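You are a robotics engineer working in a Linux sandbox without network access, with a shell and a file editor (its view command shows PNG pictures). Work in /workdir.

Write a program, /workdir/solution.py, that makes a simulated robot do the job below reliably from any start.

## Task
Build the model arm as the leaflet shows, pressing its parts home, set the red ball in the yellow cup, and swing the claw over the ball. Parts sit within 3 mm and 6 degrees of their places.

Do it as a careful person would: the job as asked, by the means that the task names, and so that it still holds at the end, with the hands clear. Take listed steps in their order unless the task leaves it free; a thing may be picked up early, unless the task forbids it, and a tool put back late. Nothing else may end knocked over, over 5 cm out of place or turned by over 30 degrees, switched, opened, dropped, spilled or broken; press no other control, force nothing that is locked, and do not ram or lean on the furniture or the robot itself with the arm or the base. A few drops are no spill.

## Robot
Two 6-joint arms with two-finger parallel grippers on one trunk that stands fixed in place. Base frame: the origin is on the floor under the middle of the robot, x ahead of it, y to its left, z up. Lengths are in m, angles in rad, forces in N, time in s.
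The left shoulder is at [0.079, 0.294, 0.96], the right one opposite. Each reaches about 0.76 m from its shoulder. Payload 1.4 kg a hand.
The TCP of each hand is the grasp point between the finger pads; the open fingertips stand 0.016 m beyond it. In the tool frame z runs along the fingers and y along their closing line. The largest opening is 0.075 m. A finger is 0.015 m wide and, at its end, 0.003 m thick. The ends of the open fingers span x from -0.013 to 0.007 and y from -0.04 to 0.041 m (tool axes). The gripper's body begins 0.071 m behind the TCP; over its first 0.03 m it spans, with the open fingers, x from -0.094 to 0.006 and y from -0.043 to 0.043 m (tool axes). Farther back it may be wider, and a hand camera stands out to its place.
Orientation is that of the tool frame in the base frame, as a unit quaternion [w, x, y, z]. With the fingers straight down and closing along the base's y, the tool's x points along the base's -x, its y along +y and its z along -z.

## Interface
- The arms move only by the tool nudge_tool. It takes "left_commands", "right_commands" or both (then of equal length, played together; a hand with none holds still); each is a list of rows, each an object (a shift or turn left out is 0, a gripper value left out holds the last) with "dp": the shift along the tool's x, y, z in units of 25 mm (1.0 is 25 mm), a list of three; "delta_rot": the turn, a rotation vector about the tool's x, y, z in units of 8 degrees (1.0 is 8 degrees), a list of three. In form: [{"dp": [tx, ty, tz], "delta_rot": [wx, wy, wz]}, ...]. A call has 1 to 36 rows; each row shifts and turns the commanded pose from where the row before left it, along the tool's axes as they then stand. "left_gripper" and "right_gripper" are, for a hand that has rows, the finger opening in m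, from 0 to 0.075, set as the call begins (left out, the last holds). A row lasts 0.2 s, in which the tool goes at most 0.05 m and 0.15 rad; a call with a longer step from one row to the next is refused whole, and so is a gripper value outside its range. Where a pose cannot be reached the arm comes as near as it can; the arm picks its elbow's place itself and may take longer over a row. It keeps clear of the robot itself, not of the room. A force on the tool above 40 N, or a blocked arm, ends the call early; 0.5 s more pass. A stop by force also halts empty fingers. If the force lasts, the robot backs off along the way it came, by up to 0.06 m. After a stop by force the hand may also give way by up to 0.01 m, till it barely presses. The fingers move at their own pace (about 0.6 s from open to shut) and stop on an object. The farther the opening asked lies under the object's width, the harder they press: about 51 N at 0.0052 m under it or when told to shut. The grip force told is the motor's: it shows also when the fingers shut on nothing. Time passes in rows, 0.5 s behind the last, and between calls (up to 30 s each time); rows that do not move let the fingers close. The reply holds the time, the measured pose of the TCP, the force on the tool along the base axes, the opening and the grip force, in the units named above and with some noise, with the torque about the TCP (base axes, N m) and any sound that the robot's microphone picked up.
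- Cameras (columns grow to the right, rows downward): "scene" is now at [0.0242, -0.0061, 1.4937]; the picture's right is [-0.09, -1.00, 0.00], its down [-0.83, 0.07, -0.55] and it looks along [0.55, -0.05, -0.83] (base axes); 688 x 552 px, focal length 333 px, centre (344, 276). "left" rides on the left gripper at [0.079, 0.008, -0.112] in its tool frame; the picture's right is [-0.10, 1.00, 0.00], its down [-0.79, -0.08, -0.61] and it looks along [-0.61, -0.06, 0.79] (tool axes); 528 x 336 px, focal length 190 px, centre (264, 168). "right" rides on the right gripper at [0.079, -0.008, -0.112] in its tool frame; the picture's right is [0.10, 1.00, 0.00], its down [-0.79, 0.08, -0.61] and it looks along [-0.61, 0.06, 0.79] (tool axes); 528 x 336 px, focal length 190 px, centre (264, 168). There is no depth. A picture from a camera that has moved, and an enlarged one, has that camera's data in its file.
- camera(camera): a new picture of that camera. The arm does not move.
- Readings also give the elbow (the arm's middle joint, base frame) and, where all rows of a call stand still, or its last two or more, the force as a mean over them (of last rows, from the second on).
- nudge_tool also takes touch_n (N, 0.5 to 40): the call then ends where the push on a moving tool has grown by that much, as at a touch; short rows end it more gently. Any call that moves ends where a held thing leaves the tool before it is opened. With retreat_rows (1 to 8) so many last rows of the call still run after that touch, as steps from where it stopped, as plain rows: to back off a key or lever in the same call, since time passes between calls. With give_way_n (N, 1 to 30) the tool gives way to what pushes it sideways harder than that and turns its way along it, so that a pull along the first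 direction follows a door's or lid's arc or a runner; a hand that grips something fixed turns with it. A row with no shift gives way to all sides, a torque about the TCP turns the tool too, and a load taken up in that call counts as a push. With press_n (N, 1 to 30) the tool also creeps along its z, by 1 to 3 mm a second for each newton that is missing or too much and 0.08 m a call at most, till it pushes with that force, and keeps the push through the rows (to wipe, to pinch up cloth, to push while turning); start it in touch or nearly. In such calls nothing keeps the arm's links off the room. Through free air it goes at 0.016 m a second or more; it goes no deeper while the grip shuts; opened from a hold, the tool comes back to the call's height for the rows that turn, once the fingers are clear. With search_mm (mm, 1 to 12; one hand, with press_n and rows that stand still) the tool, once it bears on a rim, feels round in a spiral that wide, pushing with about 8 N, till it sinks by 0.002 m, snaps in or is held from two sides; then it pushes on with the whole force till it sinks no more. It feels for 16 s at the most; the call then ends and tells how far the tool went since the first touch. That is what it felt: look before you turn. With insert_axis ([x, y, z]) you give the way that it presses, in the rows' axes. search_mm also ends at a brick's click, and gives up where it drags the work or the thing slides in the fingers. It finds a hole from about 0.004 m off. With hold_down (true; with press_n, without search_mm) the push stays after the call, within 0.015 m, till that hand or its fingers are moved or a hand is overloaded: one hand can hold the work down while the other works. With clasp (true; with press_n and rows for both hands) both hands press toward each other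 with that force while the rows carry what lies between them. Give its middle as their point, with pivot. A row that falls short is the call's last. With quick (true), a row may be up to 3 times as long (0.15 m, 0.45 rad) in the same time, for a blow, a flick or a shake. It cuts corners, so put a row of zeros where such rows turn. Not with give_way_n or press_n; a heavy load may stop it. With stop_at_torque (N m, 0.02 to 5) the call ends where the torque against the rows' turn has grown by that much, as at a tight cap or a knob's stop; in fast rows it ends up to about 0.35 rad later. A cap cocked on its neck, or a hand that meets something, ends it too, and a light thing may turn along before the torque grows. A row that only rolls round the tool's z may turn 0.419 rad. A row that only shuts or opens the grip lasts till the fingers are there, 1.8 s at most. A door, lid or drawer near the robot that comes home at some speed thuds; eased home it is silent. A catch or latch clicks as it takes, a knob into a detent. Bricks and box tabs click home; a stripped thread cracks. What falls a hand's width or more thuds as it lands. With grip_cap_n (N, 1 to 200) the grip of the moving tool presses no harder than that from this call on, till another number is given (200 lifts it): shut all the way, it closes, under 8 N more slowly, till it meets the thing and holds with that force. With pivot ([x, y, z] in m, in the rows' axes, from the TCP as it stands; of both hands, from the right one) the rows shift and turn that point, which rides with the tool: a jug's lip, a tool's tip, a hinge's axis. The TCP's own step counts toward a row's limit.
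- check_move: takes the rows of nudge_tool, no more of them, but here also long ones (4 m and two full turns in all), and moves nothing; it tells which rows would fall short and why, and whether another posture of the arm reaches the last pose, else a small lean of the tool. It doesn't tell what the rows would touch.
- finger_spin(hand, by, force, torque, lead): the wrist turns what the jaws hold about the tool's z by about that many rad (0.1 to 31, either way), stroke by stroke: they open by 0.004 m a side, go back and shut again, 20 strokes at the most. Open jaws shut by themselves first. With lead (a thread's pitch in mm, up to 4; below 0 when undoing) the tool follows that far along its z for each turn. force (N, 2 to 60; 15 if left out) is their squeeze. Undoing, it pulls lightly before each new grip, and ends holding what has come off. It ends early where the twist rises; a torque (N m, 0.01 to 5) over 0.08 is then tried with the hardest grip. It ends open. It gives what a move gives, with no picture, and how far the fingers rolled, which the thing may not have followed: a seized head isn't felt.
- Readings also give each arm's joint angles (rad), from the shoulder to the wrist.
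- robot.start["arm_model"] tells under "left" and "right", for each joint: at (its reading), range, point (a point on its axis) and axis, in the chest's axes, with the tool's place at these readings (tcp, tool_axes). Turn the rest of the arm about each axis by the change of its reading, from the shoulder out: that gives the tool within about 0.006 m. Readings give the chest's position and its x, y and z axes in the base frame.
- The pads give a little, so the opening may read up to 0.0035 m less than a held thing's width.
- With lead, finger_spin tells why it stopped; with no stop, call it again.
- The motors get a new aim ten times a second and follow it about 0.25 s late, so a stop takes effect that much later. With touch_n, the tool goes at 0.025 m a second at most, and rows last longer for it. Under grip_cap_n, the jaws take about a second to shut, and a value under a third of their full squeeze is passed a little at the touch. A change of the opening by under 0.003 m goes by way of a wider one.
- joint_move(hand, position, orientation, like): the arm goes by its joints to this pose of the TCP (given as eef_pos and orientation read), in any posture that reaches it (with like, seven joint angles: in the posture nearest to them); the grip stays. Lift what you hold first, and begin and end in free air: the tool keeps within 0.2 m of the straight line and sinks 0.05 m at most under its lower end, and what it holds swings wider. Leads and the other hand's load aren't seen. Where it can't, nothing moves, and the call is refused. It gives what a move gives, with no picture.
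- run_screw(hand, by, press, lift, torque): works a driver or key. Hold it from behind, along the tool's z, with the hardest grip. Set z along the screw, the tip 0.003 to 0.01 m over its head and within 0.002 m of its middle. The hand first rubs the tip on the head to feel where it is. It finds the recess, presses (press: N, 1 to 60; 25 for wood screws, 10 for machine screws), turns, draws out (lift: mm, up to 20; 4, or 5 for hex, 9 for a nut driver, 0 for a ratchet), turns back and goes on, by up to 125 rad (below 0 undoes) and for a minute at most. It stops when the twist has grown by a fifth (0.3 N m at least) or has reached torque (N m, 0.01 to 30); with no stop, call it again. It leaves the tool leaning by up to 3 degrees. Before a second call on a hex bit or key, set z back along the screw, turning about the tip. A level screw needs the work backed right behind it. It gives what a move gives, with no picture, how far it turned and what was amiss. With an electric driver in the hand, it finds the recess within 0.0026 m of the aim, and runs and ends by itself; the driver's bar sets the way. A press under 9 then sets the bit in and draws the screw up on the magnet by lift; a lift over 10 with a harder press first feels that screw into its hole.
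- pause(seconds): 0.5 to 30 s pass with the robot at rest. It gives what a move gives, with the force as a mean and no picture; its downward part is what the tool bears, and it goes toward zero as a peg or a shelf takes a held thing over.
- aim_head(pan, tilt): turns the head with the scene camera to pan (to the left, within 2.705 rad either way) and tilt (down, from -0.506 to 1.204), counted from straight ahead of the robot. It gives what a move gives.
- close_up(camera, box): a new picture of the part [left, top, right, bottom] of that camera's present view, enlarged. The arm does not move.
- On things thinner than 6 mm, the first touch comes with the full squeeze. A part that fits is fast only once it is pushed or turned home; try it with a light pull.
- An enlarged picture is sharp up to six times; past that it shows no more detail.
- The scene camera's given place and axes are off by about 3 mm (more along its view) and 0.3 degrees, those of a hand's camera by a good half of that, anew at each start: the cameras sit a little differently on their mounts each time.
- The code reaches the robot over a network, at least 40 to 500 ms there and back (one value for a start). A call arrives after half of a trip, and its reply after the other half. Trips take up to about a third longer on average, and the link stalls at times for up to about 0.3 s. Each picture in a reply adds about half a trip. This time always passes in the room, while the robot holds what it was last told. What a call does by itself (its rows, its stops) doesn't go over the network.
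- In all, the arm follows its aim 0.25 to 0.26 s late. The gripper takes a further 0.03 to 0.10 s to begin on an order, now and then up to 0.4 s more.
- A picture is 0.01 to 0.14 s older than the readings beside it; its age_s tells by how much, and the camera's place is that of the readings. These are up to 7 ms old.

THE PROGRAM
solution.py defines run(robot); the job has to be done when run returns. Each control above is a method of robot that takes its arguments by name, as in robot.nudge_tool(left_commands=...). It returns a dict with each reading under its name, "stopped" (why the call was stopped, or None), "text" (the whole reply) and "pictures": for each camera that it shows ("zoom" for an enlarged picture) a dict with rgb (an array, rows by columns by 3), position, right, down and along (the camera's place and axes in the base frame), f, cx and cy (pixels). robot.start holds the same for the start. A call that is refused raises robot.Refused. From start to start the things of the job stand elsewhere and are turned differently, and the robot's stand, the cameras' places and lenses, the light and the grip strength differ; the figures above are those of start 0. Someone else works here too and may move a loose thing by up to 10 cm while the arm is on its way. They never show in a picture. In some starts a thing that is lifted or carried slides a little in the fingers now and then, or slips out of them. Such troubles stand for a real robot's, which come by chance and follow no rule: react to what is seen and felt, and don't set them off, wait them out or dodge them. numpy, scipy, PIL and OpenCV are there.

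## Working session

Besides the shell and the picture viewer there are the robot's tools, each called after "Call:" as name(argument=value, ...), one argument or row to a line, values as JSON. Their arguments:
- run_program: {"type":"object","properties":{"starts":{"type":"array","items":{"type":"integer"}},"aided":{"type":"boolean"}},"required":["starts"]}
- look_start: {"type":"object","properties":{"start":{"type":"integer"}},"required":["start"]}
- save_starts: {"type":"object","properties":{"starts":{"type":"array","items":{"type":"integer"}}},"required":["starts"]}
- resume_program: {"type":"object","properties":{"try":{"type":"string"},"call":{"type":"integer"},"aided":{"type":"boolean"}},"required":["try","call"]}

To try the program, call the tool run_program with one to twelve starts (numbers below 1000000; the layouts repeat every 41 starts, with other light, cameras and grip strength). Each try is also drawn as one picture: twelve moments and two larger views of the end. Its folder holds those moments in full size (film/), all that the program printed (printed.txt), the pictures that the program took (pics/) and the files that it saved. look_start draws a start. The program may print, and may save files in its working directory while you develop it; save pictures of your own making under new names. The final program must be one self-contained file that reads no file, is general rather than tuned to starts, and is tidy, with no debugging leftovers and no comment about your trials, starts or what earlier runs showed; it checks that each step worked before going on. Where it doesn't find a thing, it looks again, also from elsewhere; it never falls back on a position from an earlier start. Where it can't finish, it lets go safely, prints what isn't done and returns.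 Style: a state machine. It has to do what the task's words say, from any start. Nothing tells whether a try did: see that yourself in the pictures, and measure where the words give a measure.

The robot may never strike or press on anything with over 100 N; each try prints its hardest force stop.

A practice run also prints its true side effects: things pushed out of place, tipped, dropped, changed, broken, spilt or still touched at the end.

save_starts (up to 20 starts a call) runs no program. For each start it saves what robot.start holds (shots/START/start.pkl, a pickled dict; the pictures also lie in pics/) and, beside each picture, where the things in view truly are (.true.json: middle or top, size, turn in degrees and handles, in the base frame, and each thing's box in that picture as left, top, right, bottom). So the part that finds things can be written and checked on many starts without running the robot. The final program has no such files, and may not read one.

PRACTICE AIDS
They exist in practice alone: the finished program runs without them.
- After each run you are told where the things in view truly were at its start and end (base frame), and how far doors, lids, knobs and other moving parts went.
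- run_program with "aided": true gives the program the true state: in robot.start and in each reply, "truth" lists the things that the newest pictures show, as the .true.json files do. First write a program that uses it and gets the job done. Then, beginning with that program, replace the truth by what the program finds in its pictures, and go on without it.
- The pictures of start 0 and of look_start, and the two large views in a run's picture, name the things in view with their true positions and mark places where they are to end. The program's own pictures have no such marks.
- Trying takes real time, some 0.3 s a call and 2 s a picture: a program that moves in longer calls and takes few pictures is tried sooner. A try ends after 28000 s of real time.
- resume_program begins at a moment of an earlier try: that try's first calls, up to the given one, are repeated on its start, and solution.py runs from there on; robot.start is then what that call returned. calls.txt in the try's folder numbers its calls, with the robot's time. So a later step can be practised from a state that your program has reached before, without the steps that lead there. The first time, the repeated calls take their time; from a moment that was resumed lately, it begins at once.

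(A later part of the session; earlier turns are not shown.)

```bash
cd /workdir && cat src/k_routes.py src/l_job.py; cat dev/trace.py
```

```text
# ---------------------------------------------------------------------------------------------
# Routes of a part to its seat: straight there, by a free spot, or from hand to hand
# ---------------------------------------------------------------------------------------------

class State(enum.Enum):
    (BEGIN, SURVEY, SEARCH, CHOOSE, PICK, STAGE, HAND_OVER, MOUNT, INSPECT, SWING, VERIFY, RECOVER, GIVE_UP,
     DONE) = range(14)


class Route:
    """What is to be done next with a part: the state, the holds that it needs, and the cost of all the way."""

    def __init__(self, cost=np.inf, state=None, *holds, angle=None):
        self.cost, self.state, self.holds, self.angle = cost, state, holds, angle


def cheapest(routes):
    return min(routes, key=lambda route: route.cost, default=Route())


class Router:
    """Plans for one part and one seat. A clasp is a pair of an arm and a grasp."""

    STAGING, PASSING = 3.0, 4.0

    def __init__(self, world, arms, part, step, misgivings):
        self.world, self.arms, self.part, self.step, self.misgivings = world, arms, part, step, misgivings
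        self.kind, self.scene = KINDS[part.name], world.scene(without=part)
        self.clasps = list(itertools.product(arms, self.kind.holds))

    def holds(self, clasps, T, picking, rise=12 * MM):
        found = {clasp: best_hold(*clasp, self.kind, T, self.scene, picking, rise) for clasp in clasps}
        return {clasp: hold for clasp, hold in found.items() if hold}

    def price(self, clasp):
        return clasp[1].cost + self.misgivings.get(clasp, 0)

    def mounts(self, clasps):
        """For each clasp that can press the part home, the route that does so."""
        holds = self.holds([clasp for clasp in clasps if clasp[1].fits], self.world.seat(self.step), False,
                           self.step.travel + 12 * MM)
        return {clasp: Route(hold.cost, State.MOUNT, hold) for clasp, hold in holds.items()}

    def spots(self):
        """Poses in which the part would rest on the board, on the base or between them, with a cost for each."""
        plates = [(body, *PLATES[body.name]) for body in self.world.bodies() if body.name in PLATES]
        corners = [apply(body.T, np.c_[rectangle(-x, x, -y, y), np.zeros(4)]) for body, (x, y), _ in plates]
        desk = ConvexHull(np.concatenate(corners)[:, :2]).equations
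        grid = list(itertools.product(np.arange(0.27, 0.63, 0.025), np.arange(-0.35, 0.3, 0.025)))
        places, costs = [], []
        for rest in self.kind.rests[:self.kind.steady]:
            low = skin(self.part.at(rest))
            low = low[low[:, 2] < 6 * MM]
            low = low[ConvexHull(low[:, :2]).vertices] if len(low) > 2 else np.zeros((1, 3))
            for yaw in np.arange(0, 360, 20 * len(self.kind.turns)) * DEG:
                poses = np.array([flat_pose(x, y, self.world.floor, yaw) for x, y in grid])
                feet = poses[:, None, :3, 3] + low @ rot(EZ * yaw).T
                cost = np.where((feet[..., :2] @ desk[:, :2].T + desk[:, 2]).max((1, 2)) < -5 * MM, 0.2, np.inf)
                for body, half, top in plates:
                    within = (np.abs(apply(inverse(body.T), feet)[..., :2]) < half - 10 * MM).all((1, 2))
                    poses[within, 2, 3], cost[within] = body.T[2, 3] + top, 0.5 * (body.name == "base")
                places.append(poses[cost < np.inf] @ rest)
                costs.append(cost[cost < np.inf])
        return np.concatenate(places), np.concatenate(costs)

    def staged(self, firsts, onward):
        """The cheapest route that lays the part down from one clasp and takes it up in another.

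        firsts and onward give the cost of the way to and from each clasp.
        """
        def table(costs):
            return np.array([cost + np.min([reach_cost(arm.chain, places @ (turn @ grasp.T))
                                            for turn in self.kind.turns], axis=0)
                             for (arm, grasp), cost in costs.items()])

        def best_at(costs, bounds, T, picking):
            best = Route()
            for bound, clasp in sorted(zip(bounds, costs), key=lambda pair: pair[0])[:8]:
                hold = bound < best.cost - 0.2 and best_hold(*clasp, self.kind, T, self.scene, picking)
                best = cheapest([best, Route(costs[clasp] + hold.cost, None, hold)]) if hold else best
            return best

        if not firsts or not onward:
            return Route()
        places, extra = self.spots()
        putting, taking = table(firsts), table(onward)
        bounds = self.STAGING + extra + putting.min(0) + taking.min(0)
        best, tried = Route(), []
        for index in np.argsort(bounds):
            T = places[index]
            if bounds[index] >= best.cost - 0.3 or len(tried) > (15 if best.state else 80):
                break
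            if any(np.abs((T - other) * (0.04, 0.04, 0.04, 1)).max() < 0.026 for other in tried) \
                    or self.scene.clearance(self.part.at(raised(T, 10 * MM))) < 9 * MM:
                continue
            tried.append(T)
            take = best_at(onward, taking[:, index], T, True)
            put = best_at(firsts, putting[:, index], T, False) if take.holds else take
            best = cheapest([best, Route(self.STAGING + extra[index] + put.cost + take.cost, State.STAGE, *put.holds)])
        return best

    def meetings(self):
        """Poses of the part in the air between the arms."""
        ahead = np.mean([body.T[0, 3] for body in self.world.bodies() if body.name in PLATES])
        turns = Rotation.random(1200, random_state=0).as_matrix()
        return np.array([pose((ahead - back, side, self.world.floor + height), turn)
                         for back, side, height in ((0.04, 0.0, 0.13), (0.05, 0.07, 0.16), (0.08, 0.0, 0.22))
                         for turn in turns])

    def get_along(self, giving, taking):
        """The cost of two grippers passing each other on one part."""
        key = (giving, taking)
        if key not in self.kind.pairs:
            part = [self.part.at(np.eye(4))]
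            gapes = [grasp.width + 2 * spare for grasp, spare in zip(key, PASSING_GAPS)]
            least = np.inf
            for mover, other in ((1, 0), (0, 1)):
                there = Scene(gripper(key[other].T, key[other].width))
                for back in (0, 0.02, 0.05):
                    T = backed(key[mover].T, back)
                    if least > 3 * MM:
                        least = min(least, there.hand_clearance(T, gapes[mover]))
                    if least > 3 * MM and not giving.taken and Scene(part).hand_clearance(T, gapes[mover]) < 1 * MM:
                        least = 0
            self.kind.pairs[key] = squeeze_cost(least / 3, 1 * MM)
        return self.kind.pairs[key]

    def passes(self, clasps, onward):
        """For each clasp, the cheapest route that hands the part to the other arm."""
        def arms_clear(give, take):
            postures = [hold.arm.chain.solve(hold.T)[0] for hold in (give, take)]
            giver = Scene(give.arm.bodies(postures[0], give.gape))
            return (min(giver.arm_clearance(take.arm.chain, postures[1]), giver.hand_clearance(take.T, take.gape) * 5,
                        self.scene.clearance(self.part.at(give.part)) - 10 * MM,
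                        *(self.scene.hand_clearance(hold.T, hold.gape) for hold in (give, take)),
                        *(self.scene.arm_clearance(hold.arm.chain, q) for hold, q in zip((give, take), postures)))
                    > 12 * MM)

        def in_air(arm, grasp):
            return reach_cost(arm.chain, places @ grasp.T, least=0.02 if grasp.taken else 0.12) \
                + np.where(arm.chain.solve(backed(places @ grasp.T, 0.06))[1] > 0.03, 0, np.inf)

        places = self.meetings()
        taking = {clasp: cost + in_air(*clasp) for clasp, cost in onward.items()}
        routes = {}
        for giver, grasp in clasps:
            takers = [clasp for clasp in taking if clasp[0] is not giver]
            giving, best = takers and in_air(giver, grasp), Route()
            for clasp in sorted(takers, key=lambda clasp: (giving + taking[clasp]).min()):
                costs = self.PASSING + giving + taking[clasp]
                costs += self.get_along(grasp, clasp[1]) if costs.min() < best.cost - 0.3 else np.inf
                for index in np.argsort(costs)[:12]:
                    if costs[index] >= best.cost:
                        break
                    holds = [Hold(arm, each, places[index], 0, 0, each.width + 2 * spare)
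                             for (arm, each), spare in zip(((giver, grasp), clasp), PASSING_GAPS)]
                    best = Route(costs[index], State.HAND_OVER, *holds) if arms_clear(*holds) else best
            if best.state:
                routes[giver, grasp] = best
        return routes

    def costs_of(self, routes):
        return {clasp: route.cost + self.price(clasp) for clasp, route in routes.items() if not clasp[1].taken}

    def from_above(self):
        """The clasps that suit the part when it has been laid down."""
        return [clasp for clasp in self.clasps
                if any((rest @ clasp[1].T)[2, 2] < -0.75 for rest in self.kind.rests[:self.kind.steady])]

    def onward(self, firsts):
        """The cheapest route from any of some clasps, each with the cost of getting it."""
        def joined(routes):
            return [Route(firsts[clasp] + route.cost, route.state, *route.holds)
                    for clasp, route in routes.items() if clasp in firsts]

        mounts = self.mounts(firsts)
        best = cheapest(joined(mounts))
        floor = min(firsts.values(), default=np.inf)
        if best.cost > floor + self.STAGING + 1:
            mounts = self.costs_of({**mounts, **self.mounts(clasp for clasp in self.clasps if clasp not in firsts)})
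            best = cheapest([best, self.staged(firsts, mounts)])
            if best.cost > floor + self.PASSING + 5 and mounts:
                best = cheapest([best] + joined(self.passes(firsts, mounts)))
            if best.cost > floor + self.STAGING + self.PASSING + 6 and mounts:
                best = cheapest([best, self.staged(firsts, self.costs_of(self.passes(self.from_above(), mounts)))])
        return best

    def aside(self, firsts):
        """The route that lays the part where it can best be fetched when its turn comes."""
        mounts = self.costs_of(self.mounts(self.clasps))
        costs = {clasp: 15 + self.price(clasp) for clasp in self.from_above()}
        if self.part.name == "jaw":
            costs.update(self.costs_of(self.passes(costs, mounts)))
        return self.staged(firsts, {**costs, **mounts})

    def picks(self):
        """For each clasp that can take the part where it lies, the hold."""
        return self.holds(self.clasps, self.part.T, True)

    def from_rest(self, picks, plan):
        """The route that begins with picking the part up."""
        best = plan({clasp: hold.cost + self.price(clasp) for clasp, hold in picks.items()})
        if not best.state:
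            return best
        return Route(best.cost, State.PICK, picks[best.holds[0].arm, best.holds[0].grasp])

    def from_hand(self, arm, plan):
        """The route of the part as it really lies in the fingers."""
        return plan({(arm, Grasp(inverse(arm.grip), arm.grasp.width, 0, arm.grasp.fits, taken=True)): 0.0})


def ease_of_pick(world, arms, part):
    """The cost of the easiest way to take a part where it lies."""
    kind, scene, best = KINDS[part.name], world.scene(without=part), np.inf
    for arm, grasp in sorted(itertools.product(arms, kind.holds), key=lambda clasp: clasp[1].cost):
        hold = grasp.cost < best - 1 and best_hold(arm, grasp, kind, part.T, scene, True)
        best = min(best, grasp.cost + hold.cost) if hold else best
    return best


def swing_route(world, arms, target):
    """The push on the boom that brings it nearest to an angle."""
    kind, routes = KINDS["boom"], []
    angles = np.linspace(world.swing(), target, int(abs(target - world.swing()) / (10 * DEG)) + 2)
    worlds = [world.imagined(swing=angle) for angle in angles]
    scenes = [each.scene(without=each.model["boom"]) for each in worlds]
    for arm, grasp in itertools.product(arms, BOOM_PUSHES):
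        holds = list(itertools.takewhile(bool, (best_hold(arm, grasp, kind, each.model["boom"].T, scene, False)
                                                for each, scene in zip(worlds, scenes))))
        if len(holds) > 1:
            holds[0].gape = min(hold.gape for hold in holds)
            cost = grasp.cost + max(hold.cost for hold in holds) + 4 * (len(angles) - len(holds))
            routes.append(Route(cost, State.SWING, holds[0], angle=angles[len(holds) - 1]))
    return cheapest(routes)


def room_route(world, arms, step):
    """A swing of the claw, if that makes a seat much easier to reach. It keeps the claw away from the cup."""
    def ease(angle):
        router = Router(world.imagined(swing=angle), arms, Body(step.kind, KINDS[step.kind].shape), step, {})
        return min(router.costs_of(router.mounts(router.clasps)).values(), default=np.inf)

    present = ease(None) if "boom" in world.model else 0
    if present > 5.5:
        cost, angle = min((ease(angle) + abs(angle - world.swing()), angle) for angle in np.arange(20, 51, 6) * DEG)
        if cost < present - 1.5:
            return swing_route(world, arms, angle)
    return Route()


def next_route(world, arms, misgivings):
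    """The part to be moved next, and its route."""
    steps = world.to_do()

    def early(part):
        """A part that the next step would bury is first laid aside."""
        index = max(i for i, step in enumerate(steps) if step.kind == part.name)
        return Router(world.imagined(steps[:index]), arms, part, steps[index], misgivings)

    for arm in arms:
        if arm.load:
            router = Router(world, arms, arm.load, steps[0], misgivings)
            if arm.load.name == steps[0].kind:
                return arm.load, router.from_hand(arm, router.onward)
            router = early(arm.load)
            return arm.load, router.from_hand(arm, router.aside)
    route = room_route(world, arms, steps[0])
    if route.state:
        return None, route
    after = world.imagined(steps[:1])
    for part in world.loose:
        if KINDS[part.name].holds and part.name != steps[0].kind:
            later = ease_of_pick(after, arms, part) if norm(part.middle - world.seat(steps[0])[:3, 3]) < 0.3 else 0
            if later > 3 and later > ease_of_pick(world, arms, part) + 1.5:
                router = early(part)
                route = router.from_rest(Router(world, arms, part, steps[0], {}).picks(), router.aside)
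                if route.state:
                    return part, route
    routers = [Router(world, arms, part, steps[0], misgivings) for part in world.loose if part.name == steps[0].kind]
    return min(((router.part, router.from_rest(router.picks(), router.onward)) for router in routers),
               key=lambda pair: pair[1].cost)
# ---------------------------------------------------------------------------------------------
# The job, as a state machine
# ---------------------------------------------------------------------------------------------

DESK = (0.24, 0.76, -0.66, 0.44)


def desk_pictures(robot, floor):
    """Enlarged pictures from the head that together show the desk."""
    view = View(robot.camera(camera="scene")["pictures"]["scene"])
    corners = view.project(np.array(list(itertools.product(DESK[:2], DESK[2:], (floor, floor + 0.06)))))
    low, high = np.clip([corners.min(0) - 8, corners.max(0) + 8], 0, view.size)
    size = view.size / min(1650 / view.f, 6)
    counts = np.ceil((high - low - 8) / (size - 2)).astype(int)
    return [View(robot.close_up(camera="scene", box=[*corner, *(corner + size).tolist()])["pictures"]["zoom"])
            for corner in itertools.product(*(np.linspace(a, b, n).tolist() for a, b, n in zip(low, high - size, counts)))]


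class Job:
    """Each state is a method that does its work and gives the next state."""

    PATIENCE = 7

    def __init__(self, robot):
        self.robot, self.world = robot, World()
        self.hands = [Hand(robot, side, self.world) for side in ("left", "right")]
        for hand, partner in zip(self.hands, self.hands[::-1]):
            hand.partner = partner
        self.part, self.route, self.step = None, None, None
        self.misgivings, self.troubles, self.swings = {}, 0, 0

    def run(self):
        state = State.BEGIN
        while state is not State.DONE:
            try:
                state = getattr(self, state.name.lower())()
            except (Trouble, self.robot.Refused) as trouble:
                print(f"Trouble: {trouble}.")
                self.troubles += 1
                state = State.RECOVER if self.troubles <= self.PATIENCE else State.GIVE_UP

    def hand_for(self, hold):
        hold.arm.partner.park()
        return hold.arm

    def begin(self):
        for hand in self.hands:
            hand.jump(PARKED)
            hand.parked = True
        self.robot.aim_head(pan=-0.04, tilt=0.98)
        return State.SURVEY

    def survey(self):
        for hand in self.hands:
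            hand.park()
        Finder(desk_pictures(self.robot, self.world.floor), self.world, DESK).survey()
        return State.CHOOSE

    def search(self):
        raise Trouble(f"the {self.step.name} is not to be found")

    def choose(self):
        world = self.world
        if not world.to_do():
            self.route = swing_route(world, self.hands, 0.0)
            return State.SWING if abs(world.swing()) > SWING_SLACK else State.VERIFY
        self.step = world.to_do()[0]
        if not any(body.name == self.step.kind for body in world.loose + world.carried):
            return State.SEARCH
        self.part, self.route = next_route(world, self.hands, self.misgivings)
        if not self.route.state:
            raise Trouble(f"there is no way to bring the {self.step.name} to its place")
        return self.route.state

    def pick(self):
        self.hand_for(*self.route.holds).pick(self.part, *self.route.holds)
        return State.CHOOSE

    def stage(self):
        self.hand_for(*self.route.holds).lay_down(*self.route.holds)
        return State.CHOOSE

    def hand_over(self):
        give, take = self.route.holds
        self.hand_for(give).partner.take_over(give, take)
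        return State.CHOOSE

    def mount(self):
        self.hand_for(*self.route.holds).fit_part(self.step, *self.route.holds)
        return State.INSPECT

    def inspect(self):
        miss = self.route.holds[0].arm.inspect(self.step)
        print(f"The {self.step.name} is in place, seen {miss / MM:.1f} mm from its seat.")
        self.misgivings, self.troubles = {}, 0
        return State.CHOOSE

    def swing(self):
        if not self.route.state:
            raise Trouble("there is no way to swing the claw")
        self.hand_for(self.route.holds[0]).push_boom(self.route.holds[0], self.route.angle)
        return State.CHOOSE

    def verify(self):
        self.survey()
        print(f"The model is built, the ball is in its cup, and the claw is {self.world.swing() / DEG:.1f} deg off it.")
        return State.DONE

    def recover(self):
        for hold in self.route.holds if self.route else ():
            clasp = (hold.arm, hold.arm.grasp if hold.grasp.taken else hold.grasp)
            self.misgivings[clasp] = self.misgivings.get(clasp, 0) + 1.0
        self.route = None
        for hand in self.hands:
            hand.withdraw()
        return State.SURVEY

    def give_up(self):
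        print("Not done: " + ", ".join([step.name for step in self.world.to_do()] + ["swinging the claw"]) + ".")
        return State.DONE


def run(robot):
    Job(robot).run()
import pickle,time as _t,sys,traceback
np.set_printoptions(precision=1,suppress=True,linewidth=220)
REC=[]; PICS=[]; NO=[0]; LOGF=open('log.txt','w'); JOB=[None]; NOW=[0.]
def log(*a): print(*a,file=LOGF,flush=True)
def g6(s): return '[%s | %s]'%(' '.join('%.1f'%x for x in s[:3]/MM),' '.join('%.1f'%x for x in s[3:]/DEG))
def heard(r): return [l for l in r['text'].split('\n') if not l.startswith(('left','right','time','chest','head'))and l.strip()]
_fit=Fit.__init__
def _f(self,views,bodies,others,centre,prior,*a,**k):
    _fit(self,views,bodies,others,centre,prior,*a,**k)
    if hasattr(views[0],'no'):
        who=sys._getframe(1); who=who.f_back if who.f_code.co_name in('locate','fitted','<genexpr>') else who
        log('     fit#%d/%d'%(views[0].no,len(REC)),who.f_code.co_name,bodies[0].name if len(bodies)==1 else len(bodies),g6(self.step),'m%.2f n%d'%(self.match,self.count))
        REC.append((views[0].no,views[0].T.copy(),[(b.name,self.motion@b.T) for b in bodies],[(b.name,b.T.copy()) for b in others],self.step))
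Fit.__init__=_f
_pic=Arm.picture
def _p(self,box):
    v=_pic(self,box); v.no=NO[0]; NO[0]+=1; PICS.append((v.no,self.hand,self.read.copy(),self.aim.copy(),self.mount,v.f,v.centre,self.opening,self.reply['time'])); cv2.imwrite('v%03d.jpg'%v.no,v.rgb[:,:,::-1],[1,95]); return v
Arm.picture=_p
_send=Arm.send; CALLS=[0]
def _s(self,aims,opening=None,**o):
    want=getattr(self,'want',None); self.want=None
    r=_send(self,aims,opening,**o); NOW[0]=self.reply['time']; f=sys._getframe(1); names=[]
    while f and len(names)<3 and f.f_code.co_name not in('_w','run'):
        if f.f_code.co_name not in('follow','_fo'): names.append(f.f_code.co_name)
        f=f.f_back
    log('   %.0f %s %s n%d'%(NOW[0],self.hand[0],'<'.join(names),len(aims)),'at',(self.T[:3,3]*1000).round(1),'miss '+g6(gap(self.T,self.chain.forward(want))) if want is not None else '','w%.1f'%(self.opening*1000),'F',self.reply[self.hand+'_force'],heard(self.reply) or '')
    return r
Arm.send=_s
_follow=Arm.follow
def _fo(self,path,*a,**k):
    self.want=np.array(path[-1]); return _follow(self,path,*a,**k)
Arm.follow=_fo
_press=Arm.press
def _pr(self,goal,point,force):
    _press(self,goal,point,force)
    if self.load: log('      press %.0f N'%force,'part-point',((self.held.T[:3,3]-point)*1000).round(1))
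Arm.press=_pr
_seat=Hand.find_seat
def _se(self,step):
    s=_seat(self,step); log('    seat: part is off',g6(gap(s,self.held.T)),'swing %.1f'%(self.world.swing()/DEG),'grip',g6(gap(self.grasp.T,inverse(self.grip)))); return s
Hand.find_seat=_se
def desc(h):
    T=h.T; return '%s(%.0f,%.0f,%.0f)t%.0f/g%.0f%s c%.1f'%(h.arm.hand[0].upper(),*(h.part[:2,3]*1000),(h.part[2,3]-h.arm.world.floor)*1000,np.degrees(np.arccos(-T[2,2])),h.gape*1000,'L' if h.lean else '',h.cost)
def snapshot(j):
    w=j.world; return dict(floor=w.floor,loose=[(b.name,b.T) for b in w.loose],model={n:(b.name,b.T) for n,b in w.model.items()},clutter=[b.shape.solids[0]['corners'] for b in w.clutter],
      hands=[dict(load=h.load and h.load.name,grasp=h.grasp and (h.grasp.T,h.grasp.width,h.grasp.fits),**{k:getattr(h,k) for k in('error','doubt','sag','band','aim','read','mount','grip','parked','gape','load_match')}) for h in j.hands])
SNAPS=[]
def wrap(name):
    f=getattr(Job,name)
    def _w(self):
        JOB[0]=self; t0=_t.process_time(); r=self.route
        if name=='choose': SNAPS.append((CALLS[0],pickle.dumps(snapshot(self)))); dump()
        else: log('== %.0f call %d'%(NOW[0],CALLS[0]),name.upper(),self.part.name if self.part and name in('pick','stage','hand_over','mount') else '',' '.join(map(desc,r.holds))+' route %.1f'%r.cost if r and name in('pick','stage','hand_over','mount','swing') else '')
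        try: return f(self)
        except Exception as e: log('!! %s: %s'%(type(e).__name__,e)); raise
        finally:
            if _t.process_time()-t0>8: log('  (%s cpu %.0fs)'%(name,_t.process_time()-t0))
            if name=='survey': log('  world',' '.join('%s(%.0f,%.0f,%.0f)'%(b.name[:4],*(b.middle-self.world.floor*EZ)*1000) for b in self.world.loose),'missing',self.world.missing(),'swing %.1f'%(self.world.swing()/DEG) if self.world.model else '')
    setattr(Job,name,_w)
for _n in State:
    if _n is not State.DONE: wrap(_n.name.lower())
def dump(): pickle.dump((REC,PICS,SNAPS),open('rec.pkl','wb'))
_print=print
def print(*a,**k):
    _print(*a,**k)
    if 'file' not in k: _print('>>',*a,file=LOGF,flush=True)
class Counting:
    def __init__(s,r): s.r=r; s.start=r.start; s.Refused=r.Refused
    def __getattr__(s,n):
        def call(**k): CALLS[0]+=1; return getattr(s.r,n)(**k)
        return call
def run(robot):
    try: Job(Counting(robot)).run()
    except Exception: log(traceback.format_exc()); raise
    finally: dump()
```

View /workdir/start0/pics/000_scene.png

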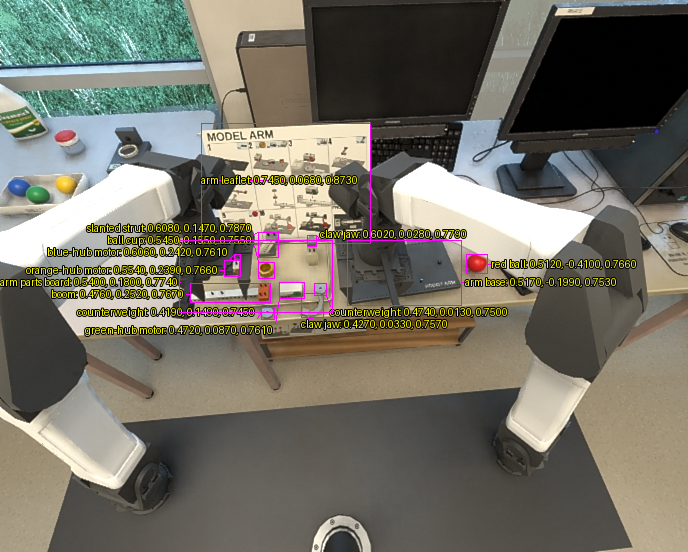

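```bash
cd /workdir && ls dev runs bak; cat dev/brief.sh; cat dev/e17.py; ls runs/016_start3 | head -20; free -m; nproc
```

```text
bak:
src016

dev:
an1.py
ba.py
ba2.py
ba3.py
ba4.py
brief.sh
cad.json
cad.py
e10.py
e11.py
e12.py
e13.py
e17.py
kin0.py
lib0.py
meas.py
mont.py
show.py
t_plan.py
t_survey.py
t_why.py
trace.py
truthworld.py
vis.py
world1.pkl
world10.pkl
world14.pkl
world15.pkl
world16.pkl
world2.pkl
world3.pkl
world4.pkl
world5.pkl
world6.pkl
world8.pkl
world9.pkl

runs:
002_start1
003_start0
004_start0
004_start1
005_start0
005_start1
006_start0
007_start0
007_start3
008_start0
009_start1
009_start10
009_start14
009_start15
009_start16
009_start2
009_start3
009_start4
009_start5
009_start6
009_start8
009_start9
010_start0
011_start0
012_start3
013_start3
014_start12
014_start3
015_start16
015_start3
016_start3
016_start8
017_start0
017_start1
017_start2
017_start3
#!/bin/sh
# brief.sh run from-pattern to-pattern
sed -n "/$2/,/$3/p" runs/$1/log.txt | awk '/fit#/{split($1,a,"[#/]"); no=a[2]; next} /seat: /{s="#" no " " $0; sub(/ +seat: part is off/," off",s); next} /line_up</{lu++; next} /push_home<fit/{if(p)print p; p=""; print s, "lu" lu; lu=0; s=""; next} /press<_pr/{h=($0~/snap/)?"SNAP":""; next} /press [0-9]+ N/{x=$0; sub(/.*part-point/,"",x); gsub(/ +/," ",x); p=p " " $2 x h; next} /go<fit_part|let_go<fit/{if(p)print p; p=""; if(s)print "    after" s; s=""; next} /^(==|!!|>>)/{print}' | cut -c1-${W:-260}
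import pickle,os
def run(robot):
    print(os.getcwd()); rng=np.random.default_rng(int(abs(robot.start['left_eef_pos'][0])*1e4)); L=[]
    w=World(); H={h:Hand(robot,h,w) for h in('left','right')}
    for h in H.values(): h.jump(PARKED)
    side=rng.choice(['left','right','right']); a=H[side]; s=1 if side=='left' else -1
    head=rng.uniform(-.5,.5); tilt=rng.uniform(0,35)*DEG; R=rot(EZ*head)@rot(-EY*tilt)@np.diag([-1.,1,-1])@rot(EZ*rng.uniform(-1,1))
    q,room=a.chain.solve(pose((rng.uniform(.36,.44),s*rng.uniform(.1,.3),.88),R)); print(side,q,room); a.jump(q)
    F=Arm.FRICTION; sag=np.array([0,-7,0,0,0,0])*1e-3
    def do(tag,aims):
        a.send(list(aims)); L.append((tag,np.array(aims),a.motors.copy(),a.reply['time'],a.reply[side+'_force']))
    def hold(tag): do(tag,[a.aim])
    for k in list(range(0,16))+list(range(16,-16,-1))+list(range(-16,1)): do('stair',[q+sag+F*k/8])
    for rep in range(14):
        d=rng.choice([-1,1],6)*(F+rng.uniform(-.002,.012,6)); c=a.motors.copy()
        do('centre',[c+sag]); do('step',[c+sag+d]); hold('hold')
    for rep in range(30):
        d=rng.choice([-1,1],6)*(F*rng.uniform(.9,1.3,6)+rng.uniform(0,.012,6)); c=a.motors.copy(); n=1+rep%2
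        if rep==0: do('centre',[c+sag])
        do('pulse%d'%n,[c+sag+d]*n+[c+sag])
    for rep in range(24):
        c=q+sag+rng.uniform(-.006,.006,6); n=1+rep%2; m=(6,6,10,10)[rep%4]
        do('dither%d_%d'%(n,m),[c+F*amp*(-1)**i for i,amp in enumerate(np.linspace(1.9 if n==1 else 1.5,.8,m)) for _ in range(n)]+[c])
    pickle.dump((side,q,L),open('log.pkl','wb'))
calls.txt
film
film.png
log.txt
pics
printed.txt
rec.pkl
solution.py
v000.jpg
v001.jpg
v002.jpg
v003.jpg
v004.jpg
v005.jpg
v006.jpg
v007.jpg
v008.jpg
v009.jpg
v010.jpg
v011.jpg
               total        used        free      shared  buff/cache   available
Mem:            3987         248        3817          13          90        3739
Swap:              0           0           0
2
```

```bash
cd /workdir && W=200 dev/brief.sh 016_start3 '^==' 'ZZZ' | head -120
```

```text
== 0 call 0 BEGIN  
== 0 call 3 SURVEY  
== 0 call 12 PICK cup R(337,-73,5)t0/g58 c0.2 route 0.4
== 56 call 24 MOUNT cup R(404,-413,14)t1/g58 c0.0 route 0.0
#8 off [2.7 -0.5 13.8 | -0.5 -1.1 -0.0] swing 54.9 grip [0.3 0.6 2.9 | -0.8 0.5 0.2] lu9
 0 [ 0.4 -0.8 0.8] 0 [ 0.8 -0.8 -0.1]SNAP
== 86 call 46 INSPECT  
>> The cup is in place, seen 0.7 mm from its seat.
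== 86 call 47 PICK blue R(458,146,5)t40/g75 c0.4 route 2.9
== 108 call 58 MOUNT blue R(350,-329,14)t39/g75 c0.1 route 0.1
#18 off [5.3 -0.9 17.4 | -0.4 -1.9 0.1] swing 54.5 grip [-0.6 1.1 1.5 | -0.7 0.4 0.6] lu9
 0 [-0.8 -0.5 3.3] 0 [-0.1 -0.6 0.8] 0 [-0.2 -0.3 0.9] 2 [-0.1 -0.1 0.7] 4 [-0.3 -0.3 0. ]SNAP
== 146 call 83 INSPECT  
>> The blue motor is in place, seen 0.3 mm from its seat.
== 146 call 84 PICK controller L(427,235,5)t40/g66 c0.1 route 2.8
== 174 call 96 MOUNT controller L(394,-180,14)t39/g58 c2.6 route 2.6
#28 off [-1.2 -0.5 10.6 | -0.1 0.5 -0.2] swing 54.6 grip [2.2 -0.3 -0.4 | -0.4 0.3 1.2] lu16
 0 [ 1.8 -1.6 10.6] 2 [ 1.6 -1.9 10.3] 4 [ 1.6 -2.5 10.4]
    after#29 off [2.5 -2.3 11.0 | -0.7 -0.7 0.1] swing 54.5 grip [2.1 -0.5 -0.3 | -0.6 0.3 1.1]
#32 off [-0.0 -0.8 12.5 | -0.6 -0.2 -0.2] swing 54.7 grip [2.1 -0.4 -0.3 | -0.6 0.3 1.1] lu8
 0 [-2.8 0. 0.1]SNAP
== 235 call 140 INSPECT  
>> The controller is in place, seen 0.7 mm from its seat.
== 235 call 141 PICK orange R(409,139,5)t30/g75 c0.2 route 2.3
== 274 call 157 MOUNT orange R(397,-254,26)t30/g75 c0.2 route 0.2
#42 off [3.7 -2.4 16.6 | -0.3 -0.3 -0.7] swing 55.8 grip [-0.6 -0.1 1.1 | -1.2 0.0 -0.8] lu13
 0 [0.9 1.4 9.3] 2 [1.5 1.6 9.3] 4 [1.8 1.6 9.3]
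    after#43 off [2.7 0.1 9.6 | 0.3 0.1 0.1] swing 55.2 grip [-0.6 -0.0 1.0 | -1.0 0.1 -0.6]
#48 off [3.0 -2.2 16.3 | -0.3 0.7 0.1] swing 55.4 grip [-0.9 0.0 1.0 | -0.9 -0.1 -1.2] lu18
 0 [2.6 0.3 9.9] 2 [2.5 0.8 9.7] 4 [2.7 0.8 9.7]
    after#49 off [3.2 0.1 9.9 | 0.5 -0.6 -0.3] swing 55.4 grip [-1.0 0.2 0.9 | -0.9 -0.2 -1.2]
#50 off [6.1 0.2 18.7 | 0.7 -1.1 0.2] swing 55.1 grip [-1.1 0.1 0.9 | -1.1 -0.2 -1.3] lu0
 0 [-2.3 3. 0.8] 0 [-2. 2.2 0.6] 2 [-2.3 3.2 -0.3]SNAP
== 357 call 220 INSPECT  
>> The orange motor is in place, seen 1.1 mm from its seat.
== 357 call 221 PICK strut L(460,60,5)t50/g38 c0.3 route 2.7
== 386 call 235 MOUNT strut L(397,-253,58)t49/g38 c0.8 route 0.8
#60 off [1.3 0.3 13.1 | 0.8 0.5 0.2] swing 53.1 grip [0.9 -1.7 0.5 | -0.1 -0.4 -0.9] lu16
 0 [ 0.5 -0.7 0.9]SNAP
== 426 call 263 INSPECT  
>> The strut is in place, seen 0.9 mm from its seat.
== 426 call 264 PICK boom L(328,197,5)t0/g38 c0.4 route 4.7
== 448 call 274 STAGE boom L(350,115,5)t0/g38 c0.9 route 4.7
== 470 call 285 PICK boom R(351,114,5)t10/g38 c0.8 route 1.0
== 502 call 300 MOUNT boom R(418,-267,133)t10/g38 c0.1 route 0.1
 2 [ 0.9 -0.9 -0.7]
#77 off [2.2 1.2 16.1 | -0.1 -0.2 -0.1] swing 52.5 grip [1.1 1.6 -0.6 | -0.1 0.3 -0.7] lu16
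 0 [-1.6 -0.4 4.2] 0 [-1.2 -0.6 1.5]SNAP
== 546 call 329 INSPECT  
>> The boom is in place, seen 1.9 mm from its seat.
== 546 call 330 PICK weight R(350,14,5)t0/g48 c0.7 route 0.9
== 574 call 341 MOUNT weight R(377,-238,148)t0/g48 c0.2 route 0.2
#87 off [1.0 2.3 35.9 | 0.4 0.4 -0.0] swing 51.5 grip [1.3 0.9 -0.0 | 2.8 -2.2 -0.1] lu13
 0 [-0.7 -1.2 20.8] 0 [-1.3 -0.9 12.3] 0 [-1.7 -1.1 5.3] 0 [-1.5 -1.2 0.2] 0 [-1.6 -1.1 0.6] 2 [-1.5 -1. 0.5] 4 [-1.3 -0.9 0.2] 6 [-1.4 -1.1 0.3] 8 [-1.4 -1.2 -0.1] 10 [-1.7 -1.2 0.1] 12 [-1.4 -1.3 -0
    after#88 off [-0.4 0.5 1.2 | -0.6 -0.4 -0.0] swing 51.0 grip [1.7 1.1 -0.2 | 2.4 -1.4 -0.1]
#93 off [2.2 0.9 36.4 | -0.7 -1.6 0.0] swing 50.4 grip [1.4 0.9 0.4 | 2.9 -1.0 -0.0] lu18
 0 [-0.9 -1.1 16.8] 0 [-1.2 -1.3 12.7] 0 [-1. -1.2 8.1] 0 [-1.1 -1.2 3.2] 0 [-1. -1. -0.2] 0 [-1.1 -1. -0.2] 2 [-1.1 -1. -0.3] 4 [-1. -0.9 -0.3] 6 [-1. -0.9 -0.4] 8 [-1. -0.9 -0.4] 10 [-1.1 -1.4 -0.6]
    after#94 off [-0.1 0.3 0.5 | 0.2 0.6 -0.0] swing 49.8 grip [1.7 1.0 0.0 | 2.5 -1.2 -0.1]
== 672 call 415 INSPECT  
>> The lower counterweight is in place, seen 1.5 mm from its seat.
== 672 call 416 PICK weight R(259,50,-0)t0/g48 c0.7 route 1.0
== 700 call 430 MOUNT weight R(378,-238,159)t1/g48 c0.2 route 0.2
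#104 off [1.0 -0.1 21.9 | 0.7 -0.5 -0.0] swing 49.6 grip [-1.7 1.7 -0.4 | -0.9 -3.1 0.1] lu12
 0 [0.1 0.8 7. ] 0 [-0.2 0.9 3.5] 0 [-0.1 0.9 2.4] 2 [-0.1 0.7 2.3] 4 [-0.2 1.1 2.3] 6 [-0.4 1. 2.1] 8 [-0.5 1. 2. ] 10 [-0.5 0.5 1.9] 12 [-0.6 0.5 1.7]
    after#105 off [0.3 -0.7 1.9 | 0.2 -0.1 0.0] swing 49.8 grip [-1.7 1.5 -0.1 | -0.7 -3.1 0.2]
#109 off [1.2 -0.1 24.2 | 0.5 -0.8 -0.0] swing 49.9 grip [-1.5 1.6 -0.5 | -0.3 -3.8 0.2] lu12
 0 [0.4 0.5 9.2] 0 [0.2 0.6 5.2] 0 [0.3 0.4 2.5] 0 [0.3 0.4 2.4] 2 [0.2 0.3 2.4] 4 [0. 0.6 2.4] 6 [0.1 0.3 2.3] 8 [0. 0.5 2.1] 10 [0.1 0.2 2. ] 12 [-0.1 0.2 1.7]
    after#110 off [0.5 -1.1 2.2 | 1.9 0.4 0.0] swing 50.3 grip [-0.6 1.7 -0.6 | -0.5 -1.9 0.3]
#111 off [2.5 -0.0 25.0 | 0.5 -0.2 -0.0] swing 49.9 grip [-1.6 1.9 -0.3 | -0.9 -3.8 0.3] lu0
 0 [-1.2 0.8 10.9] 0 [-1.2 0.8 7.9] 0 [-1.2 0.7 4.9] 0 [-1.3 0.5 2. ] 0 [-1.3 0.4 1.9] 2 [-1.4 0.4 1.8] 4 [-1.4 0.7 1.8] 6 [-1.4 0.6 1.9] 8 [-1.4 0.8 1.7] 10 [-1.5 0.7 1.6] 12 [-1.8 0.7 1.4]
    after#112 off [0.2 -0.7 1.5 | 0.9 0.1 -0.0] swing 50.5 grip [-1.3 1.5 -0.0 | -0.3 -3.0 0.3]
#116 off [-1.2 0.5 23.8 | 0.3 0.4 -0.0] swing 50.5 grip [-1.4 2.0 -0.6 | -0.7 -4.8 0.2] lu9
 0 [ 0.9 -0. 10.9] 0 [0.7 0.3 5.2] 0 [0.6 0. 1.7] 0 [0.7 0.1 1.5] 2 [0.8 0.1 1.9] 4 [ 0.4 -0.1 1.6] 6 [ 0.6 -0.5 1.4] 8 [ 0.8 -0.6 1.4] 10 [ 0.7 -0.8 1.4] 12 [ 0.7 -0.7 1.4]
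    after#117 off [-0.1 -0.8 1.8 | -0.2 -0.6 0.0] swing 50.8 grip [-1.4 1.6 -0.5 | -0.5 -4.8 0.2]
#120 off [0.3 2.1 23.2 | 0.1 -0.5 0.0] swing 50.6 grip [-1.6 2.0 -0.6 | -0.8 -5.3 0.1] lu4
 0 [-0.8 -1.3 8.3] 0 [-0.4 -2.3 2. ] 0 [-1. -0.9 1.7] 2 [-1. -0.9 1.6] 4 [-0.9 -1. 1.5] 6 [-0.9 -1.2 1.6] 8 [-0.9 -1.2 1.6] 10 [-1. -1.3 1.5] 12 [-1. -1.4 1.4]
    after#121 off [-0.2 0.1 1.3 | -0.4 -0.2 0.0] swing 50.8 grip [-1.8 1.6 -0.2 | -0.5 -5.1 0.1]
#125 off [1.3 -1.5 25.1 | -0.2 -0.5 0.0] swing 50.5 grip [-1.7 1.8 -0.6 | -0.7 -5.8 -0.0] lu7
 0 [-0.5 1.3 9.5] 0 [-0.1 0.8 4.4] 0 [0.1 0.6 2.3] 0 [0.1 0.5 2. ] 2 [-0. 0.5 2. ] 4 [0.1 0.6 1.6] 6 [0.1 0.6 1.6] 8 [-0. 0.7 1.5] 10 [-0.1 0.5 1.4] 12 [-0.6 0.7 1.3]
    after#126 off [0.1 -0.5 1.3 | 1.2 -0.1 0.0] swing 50.7 grip [-1.6 1.6 -0.2 | -0.7 -4.6 -0.0]
!! Trouble: the upper counterweight does not go home
>> Trouble: the upper counterweight does not go home.
== 885 call 574 RECOVER  
== 887 call 575 SURVEY  
== 892 call 586 MOUNT weight R(378,-238,159)t5/g48 c0.0 route 0.0
#131 off [1.3 1.3 23.1 | 0.7 -1.5 0.0] swing 50.8 grip [-1.5 2.0 -0.7 | -1.8 -5.2 -0.0] lu14
 0 [-1.2 -0.9 8.8] 0 [-1.3 -0.8 2.8] 0 [-1.4 -0.6 1.3] 0 [-1.5 -0.6 1.2] 2 [-1.5 -0.5 1.1] 4 [-1.5 -0.5 1. ] 6 [-1.4 -0.4 1. ] 8 [-1.4 -0.6 0.9] 10 [-1.4 -0.4 1.1] 12 [-1.1 -0.6 0.8]
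    after#132 off [-0.7 0.3 1.6 | -0.2 0.7 -0.0] swing 50.7 grip [-1.2 2.1 -1.0 | -1.7 -5.6 0.0]
#137 off [1.3 1.3 22.1 | 0.3 -0.0 -0.0] swing 50.5 grip [-1.5 2.1 -0.6 | -2.1 -5.1 -0.1] lu15
 0 [-0.6 -0.9 9.4] 0 [-1.2 -0.5 4.7] 0 [-1.2 -0.6 1.3] 0 [-1.3 -0.6 1.3] 2 [-1. -0.3 1.1] 4 [-1. -0.2 1.2] 6 [-1.2 -0.5 0.6] 8 [-1.2 -0.5 0.7] 10 [-1.3 -0.5 0.6] 12 [-1.3 -0.5 0.5]
    after#138 off [0.0 0.5 1.2 | 0.2 0.6 -0.0] swing 50.3 grip [-1.4 2.1 -0.6 | -2.1 -5.3 -0.1]
#143 off [3.3 1.3 24.5 | 0.2 -0.2 0.0] swing 50.0 grip [-1.6 2.2 -0.6 | -2.5 -5.4 -0.2] lu20
 0 [ 0.2 1.1 17.9] 2 [ 0.2 1. 17.6] 4 [ 0.2 1. 17.7]
    after#144 off [3.0 1.9 17.2 | 0.3 -0.5 0.0] swing 50.1 grip [-1.7 2.3 -0.4 | -2.6 -5.3 -0.2]
#149 off [0.3 1.7 24.9 | 0.1 -0.1 -0.0] swing 50.0 grip [-1.7 2.2 -0.4 | -2.6 -5.3 -0.3] lu18
 0 [ 0.1 -1.1 6.3] 0 [ 0.2 -0.5 1.5] 0 [ 0.1 -0.3 1.2] 2 [-0.2 0.1 1.1] 4 [-0.1 -0.5 1. ] 6 [-0.1 -0.6 0.9] 8 [-0.4 0.7 0.8] 10 [-0.2 -0.5 0.9] 12 [-0.2 -0.3 0.8]
    after#150 off [-0.2 0.5 1.1 | 0.0 0.3 -0.0] swing 50.2 grip [-1.6 2.1 -0.4 | -2.3 -5.3 -0.3]
#155 off [3.1 4.7 24.2 | 0.1 0.2 -0.0] swing 49.9 grip [-1.7 2.2 -0.6 | -2.2 -5.8 -0.4] lu20
 0 [-1.1 -2.2 8.9] 0 [-1.3 -2.1 3.7] 0 [-1.2 -2. 1.2] 0 [-1.2 -1.9 1.3] 2 [-1.3 -1.9 1.2] 4 [-1.1 -1.9 1. ] 6 [-1.1 -1.8 0.9] 8 [-1.2 -2. 0.9] 10 [-1.3 -2.1 0.7] 12 [-1.3 -2.1 0.6]
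    after#156 off [-0.3 0.5 1.4 | -0.2 0.4 -0.0] swing 49.7 grip [-1.6 2.1 -0.5 | -2.2 -5.7 -0.4]
#161 off [0.3 -0.4 24.6 | -0.5 1.4 0.0] swing 49.5 grip [-1.7 2.1 -0.9 | -1.9 -6.4 -0.5] lu20
 0 [-0.8 -0.2 10.6] 0 [-1. -0.3 4.7] 0 [-1.4 0.2 1.8] 0 [-1.6 0.4 1.7] 2 [-1.4 0.4 1.8] 4 [-1.5 0.4 1.6] 6 [-1.6 0.3 1.6] 8 [-1.6 0.5 1.6] 10 [-1.7 0.6 1.5] 12 [-1.7 0.5 1.4]
    after#162 off [-1.6 0.4 2.5 | 0.1 0.7 -0.0] swing 49.9 grip [-1.1 2.1 -1.3 | -1.7 -6.7 -0.6]
!! Trouble: the upper counterweight does not go home
>> Trouble: the upper counterweight does not go home.
== 1168 call 795 RECOVER  
== 1170 call 796 SURVEY  
== 1174 call 807 MOUNT weight R(378,-238,159)t7/g48 c0.0 route 0.0
#167 off [1.1 0.8 22.4 | 0.1 -1.0 0.0] swing 49.7 grip [-1.6 2.1 -0.9 | -2.0 -6.4 -0.6] lu12
 0 [-0.6 -1.6 10.2] 0 [-0.9 -0.7 5.4] 0 [-1.3 -0.6 1.6] 0 [-0.8 -0.1 1.3] 2 [-0.4 -1.5 1.3] 4 [-0.7 -0.6 0.9] 6 [-1.3 -0.1 0.8] 8 [-1.3 -0.2 0.7] 10 [-1.1 -0.7 0.5] 12 [-1.4 -0.6 0.7]
    after#168 off [-0.3 0.5 1.3 | 0.3 0.7 -0.0] swing 49.6 grip [-1.4 2.1 -1.0 | -2.0 -6.6 -0.6]
#173 off [1.9 1.3 26.0 | -0.2 0.1 0.0] swing 49.3 grip [-1.7 2.1 -1.0 | -2.3 -6.8 -0.7] lu16
 0 [-1.1 -1.1 8.4] 0 [-1. -1.4 4. ] 0 [-1.1 -0.6 1.5] 0 [-0.8 0. 1.6] 2 [-0.3 -0.5 1.5] 4 [-0.6 -0. 1.2] 6 [-0.9 -0.5 1.2] 8 [-1. -0.1 0.7] 10 [-1.3 -0.1 0.9] 12 [-1.3 -0.2 0.6]
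    after#174 off [-0.3 0.5 1.4 | 0.5 0.6 -0.0] swing 49.2 grip [-1.6 2.2 -1.0 | -2.4 -6.8 -0.7]
#179 off [2.2 1.1 24.0 | -0.5 0.8 0.0] swing 48.9 grip [-1.8 2.0 -1.0 | -1.8 -7.4 -0.9] lu17
 0 [-3. -0. 13.7] 0 [-2.7 -0.4 9.1] 0 [-2.7 -1. 4. ] 0 [-3.1 -0.5 1.2] 0 [-2.8 -0.7 1.4] 2 [-2.5 -0.1 1.1] 4 [-2.6 -0.1 1. ] 6 [-2.6 -0.6 1.1] 8 [-2.8 -0.4 1.1] 10 [-2.8 -0.4 1. ] 12 [-2.7 -0.1 0.8]
    after#180 off [-0.4 0.5 1.6 | 0.2 0.7 -0.0] swing 49.0 grip [-1.5 2.0 -1.1 | -1.7 -7.3 -0.9]
#185 off [0.5 0.4 25.8 | 0.5 0.6 -0.0] swing 48.7 grip [-1.5 2.0 -1.4 | -1.2 -7.8 -0.9] lu20
 0 [-0.6 -0.9 8.3] 0 [-0.5 -0.5 2.4] 0 [-0.3 -0.7 2. ] 2 [-0.4 -0.7 1.7] 4 [-0.3 -0.8 1.6] 6 [-0.4 -0.5 1.5] 8 [-0.4 -0.8 1.5] 10 [-0.5 -0.5 1.7] 12 [-0.6 -0.5 1.7]
    after#186 off [-1.0 0.6 1.7 | 0.3 0.6 -0.0] swing 48.8 grip [-1.5 1.9 -1.3 | -1.3 -8.0 -0.9]
```

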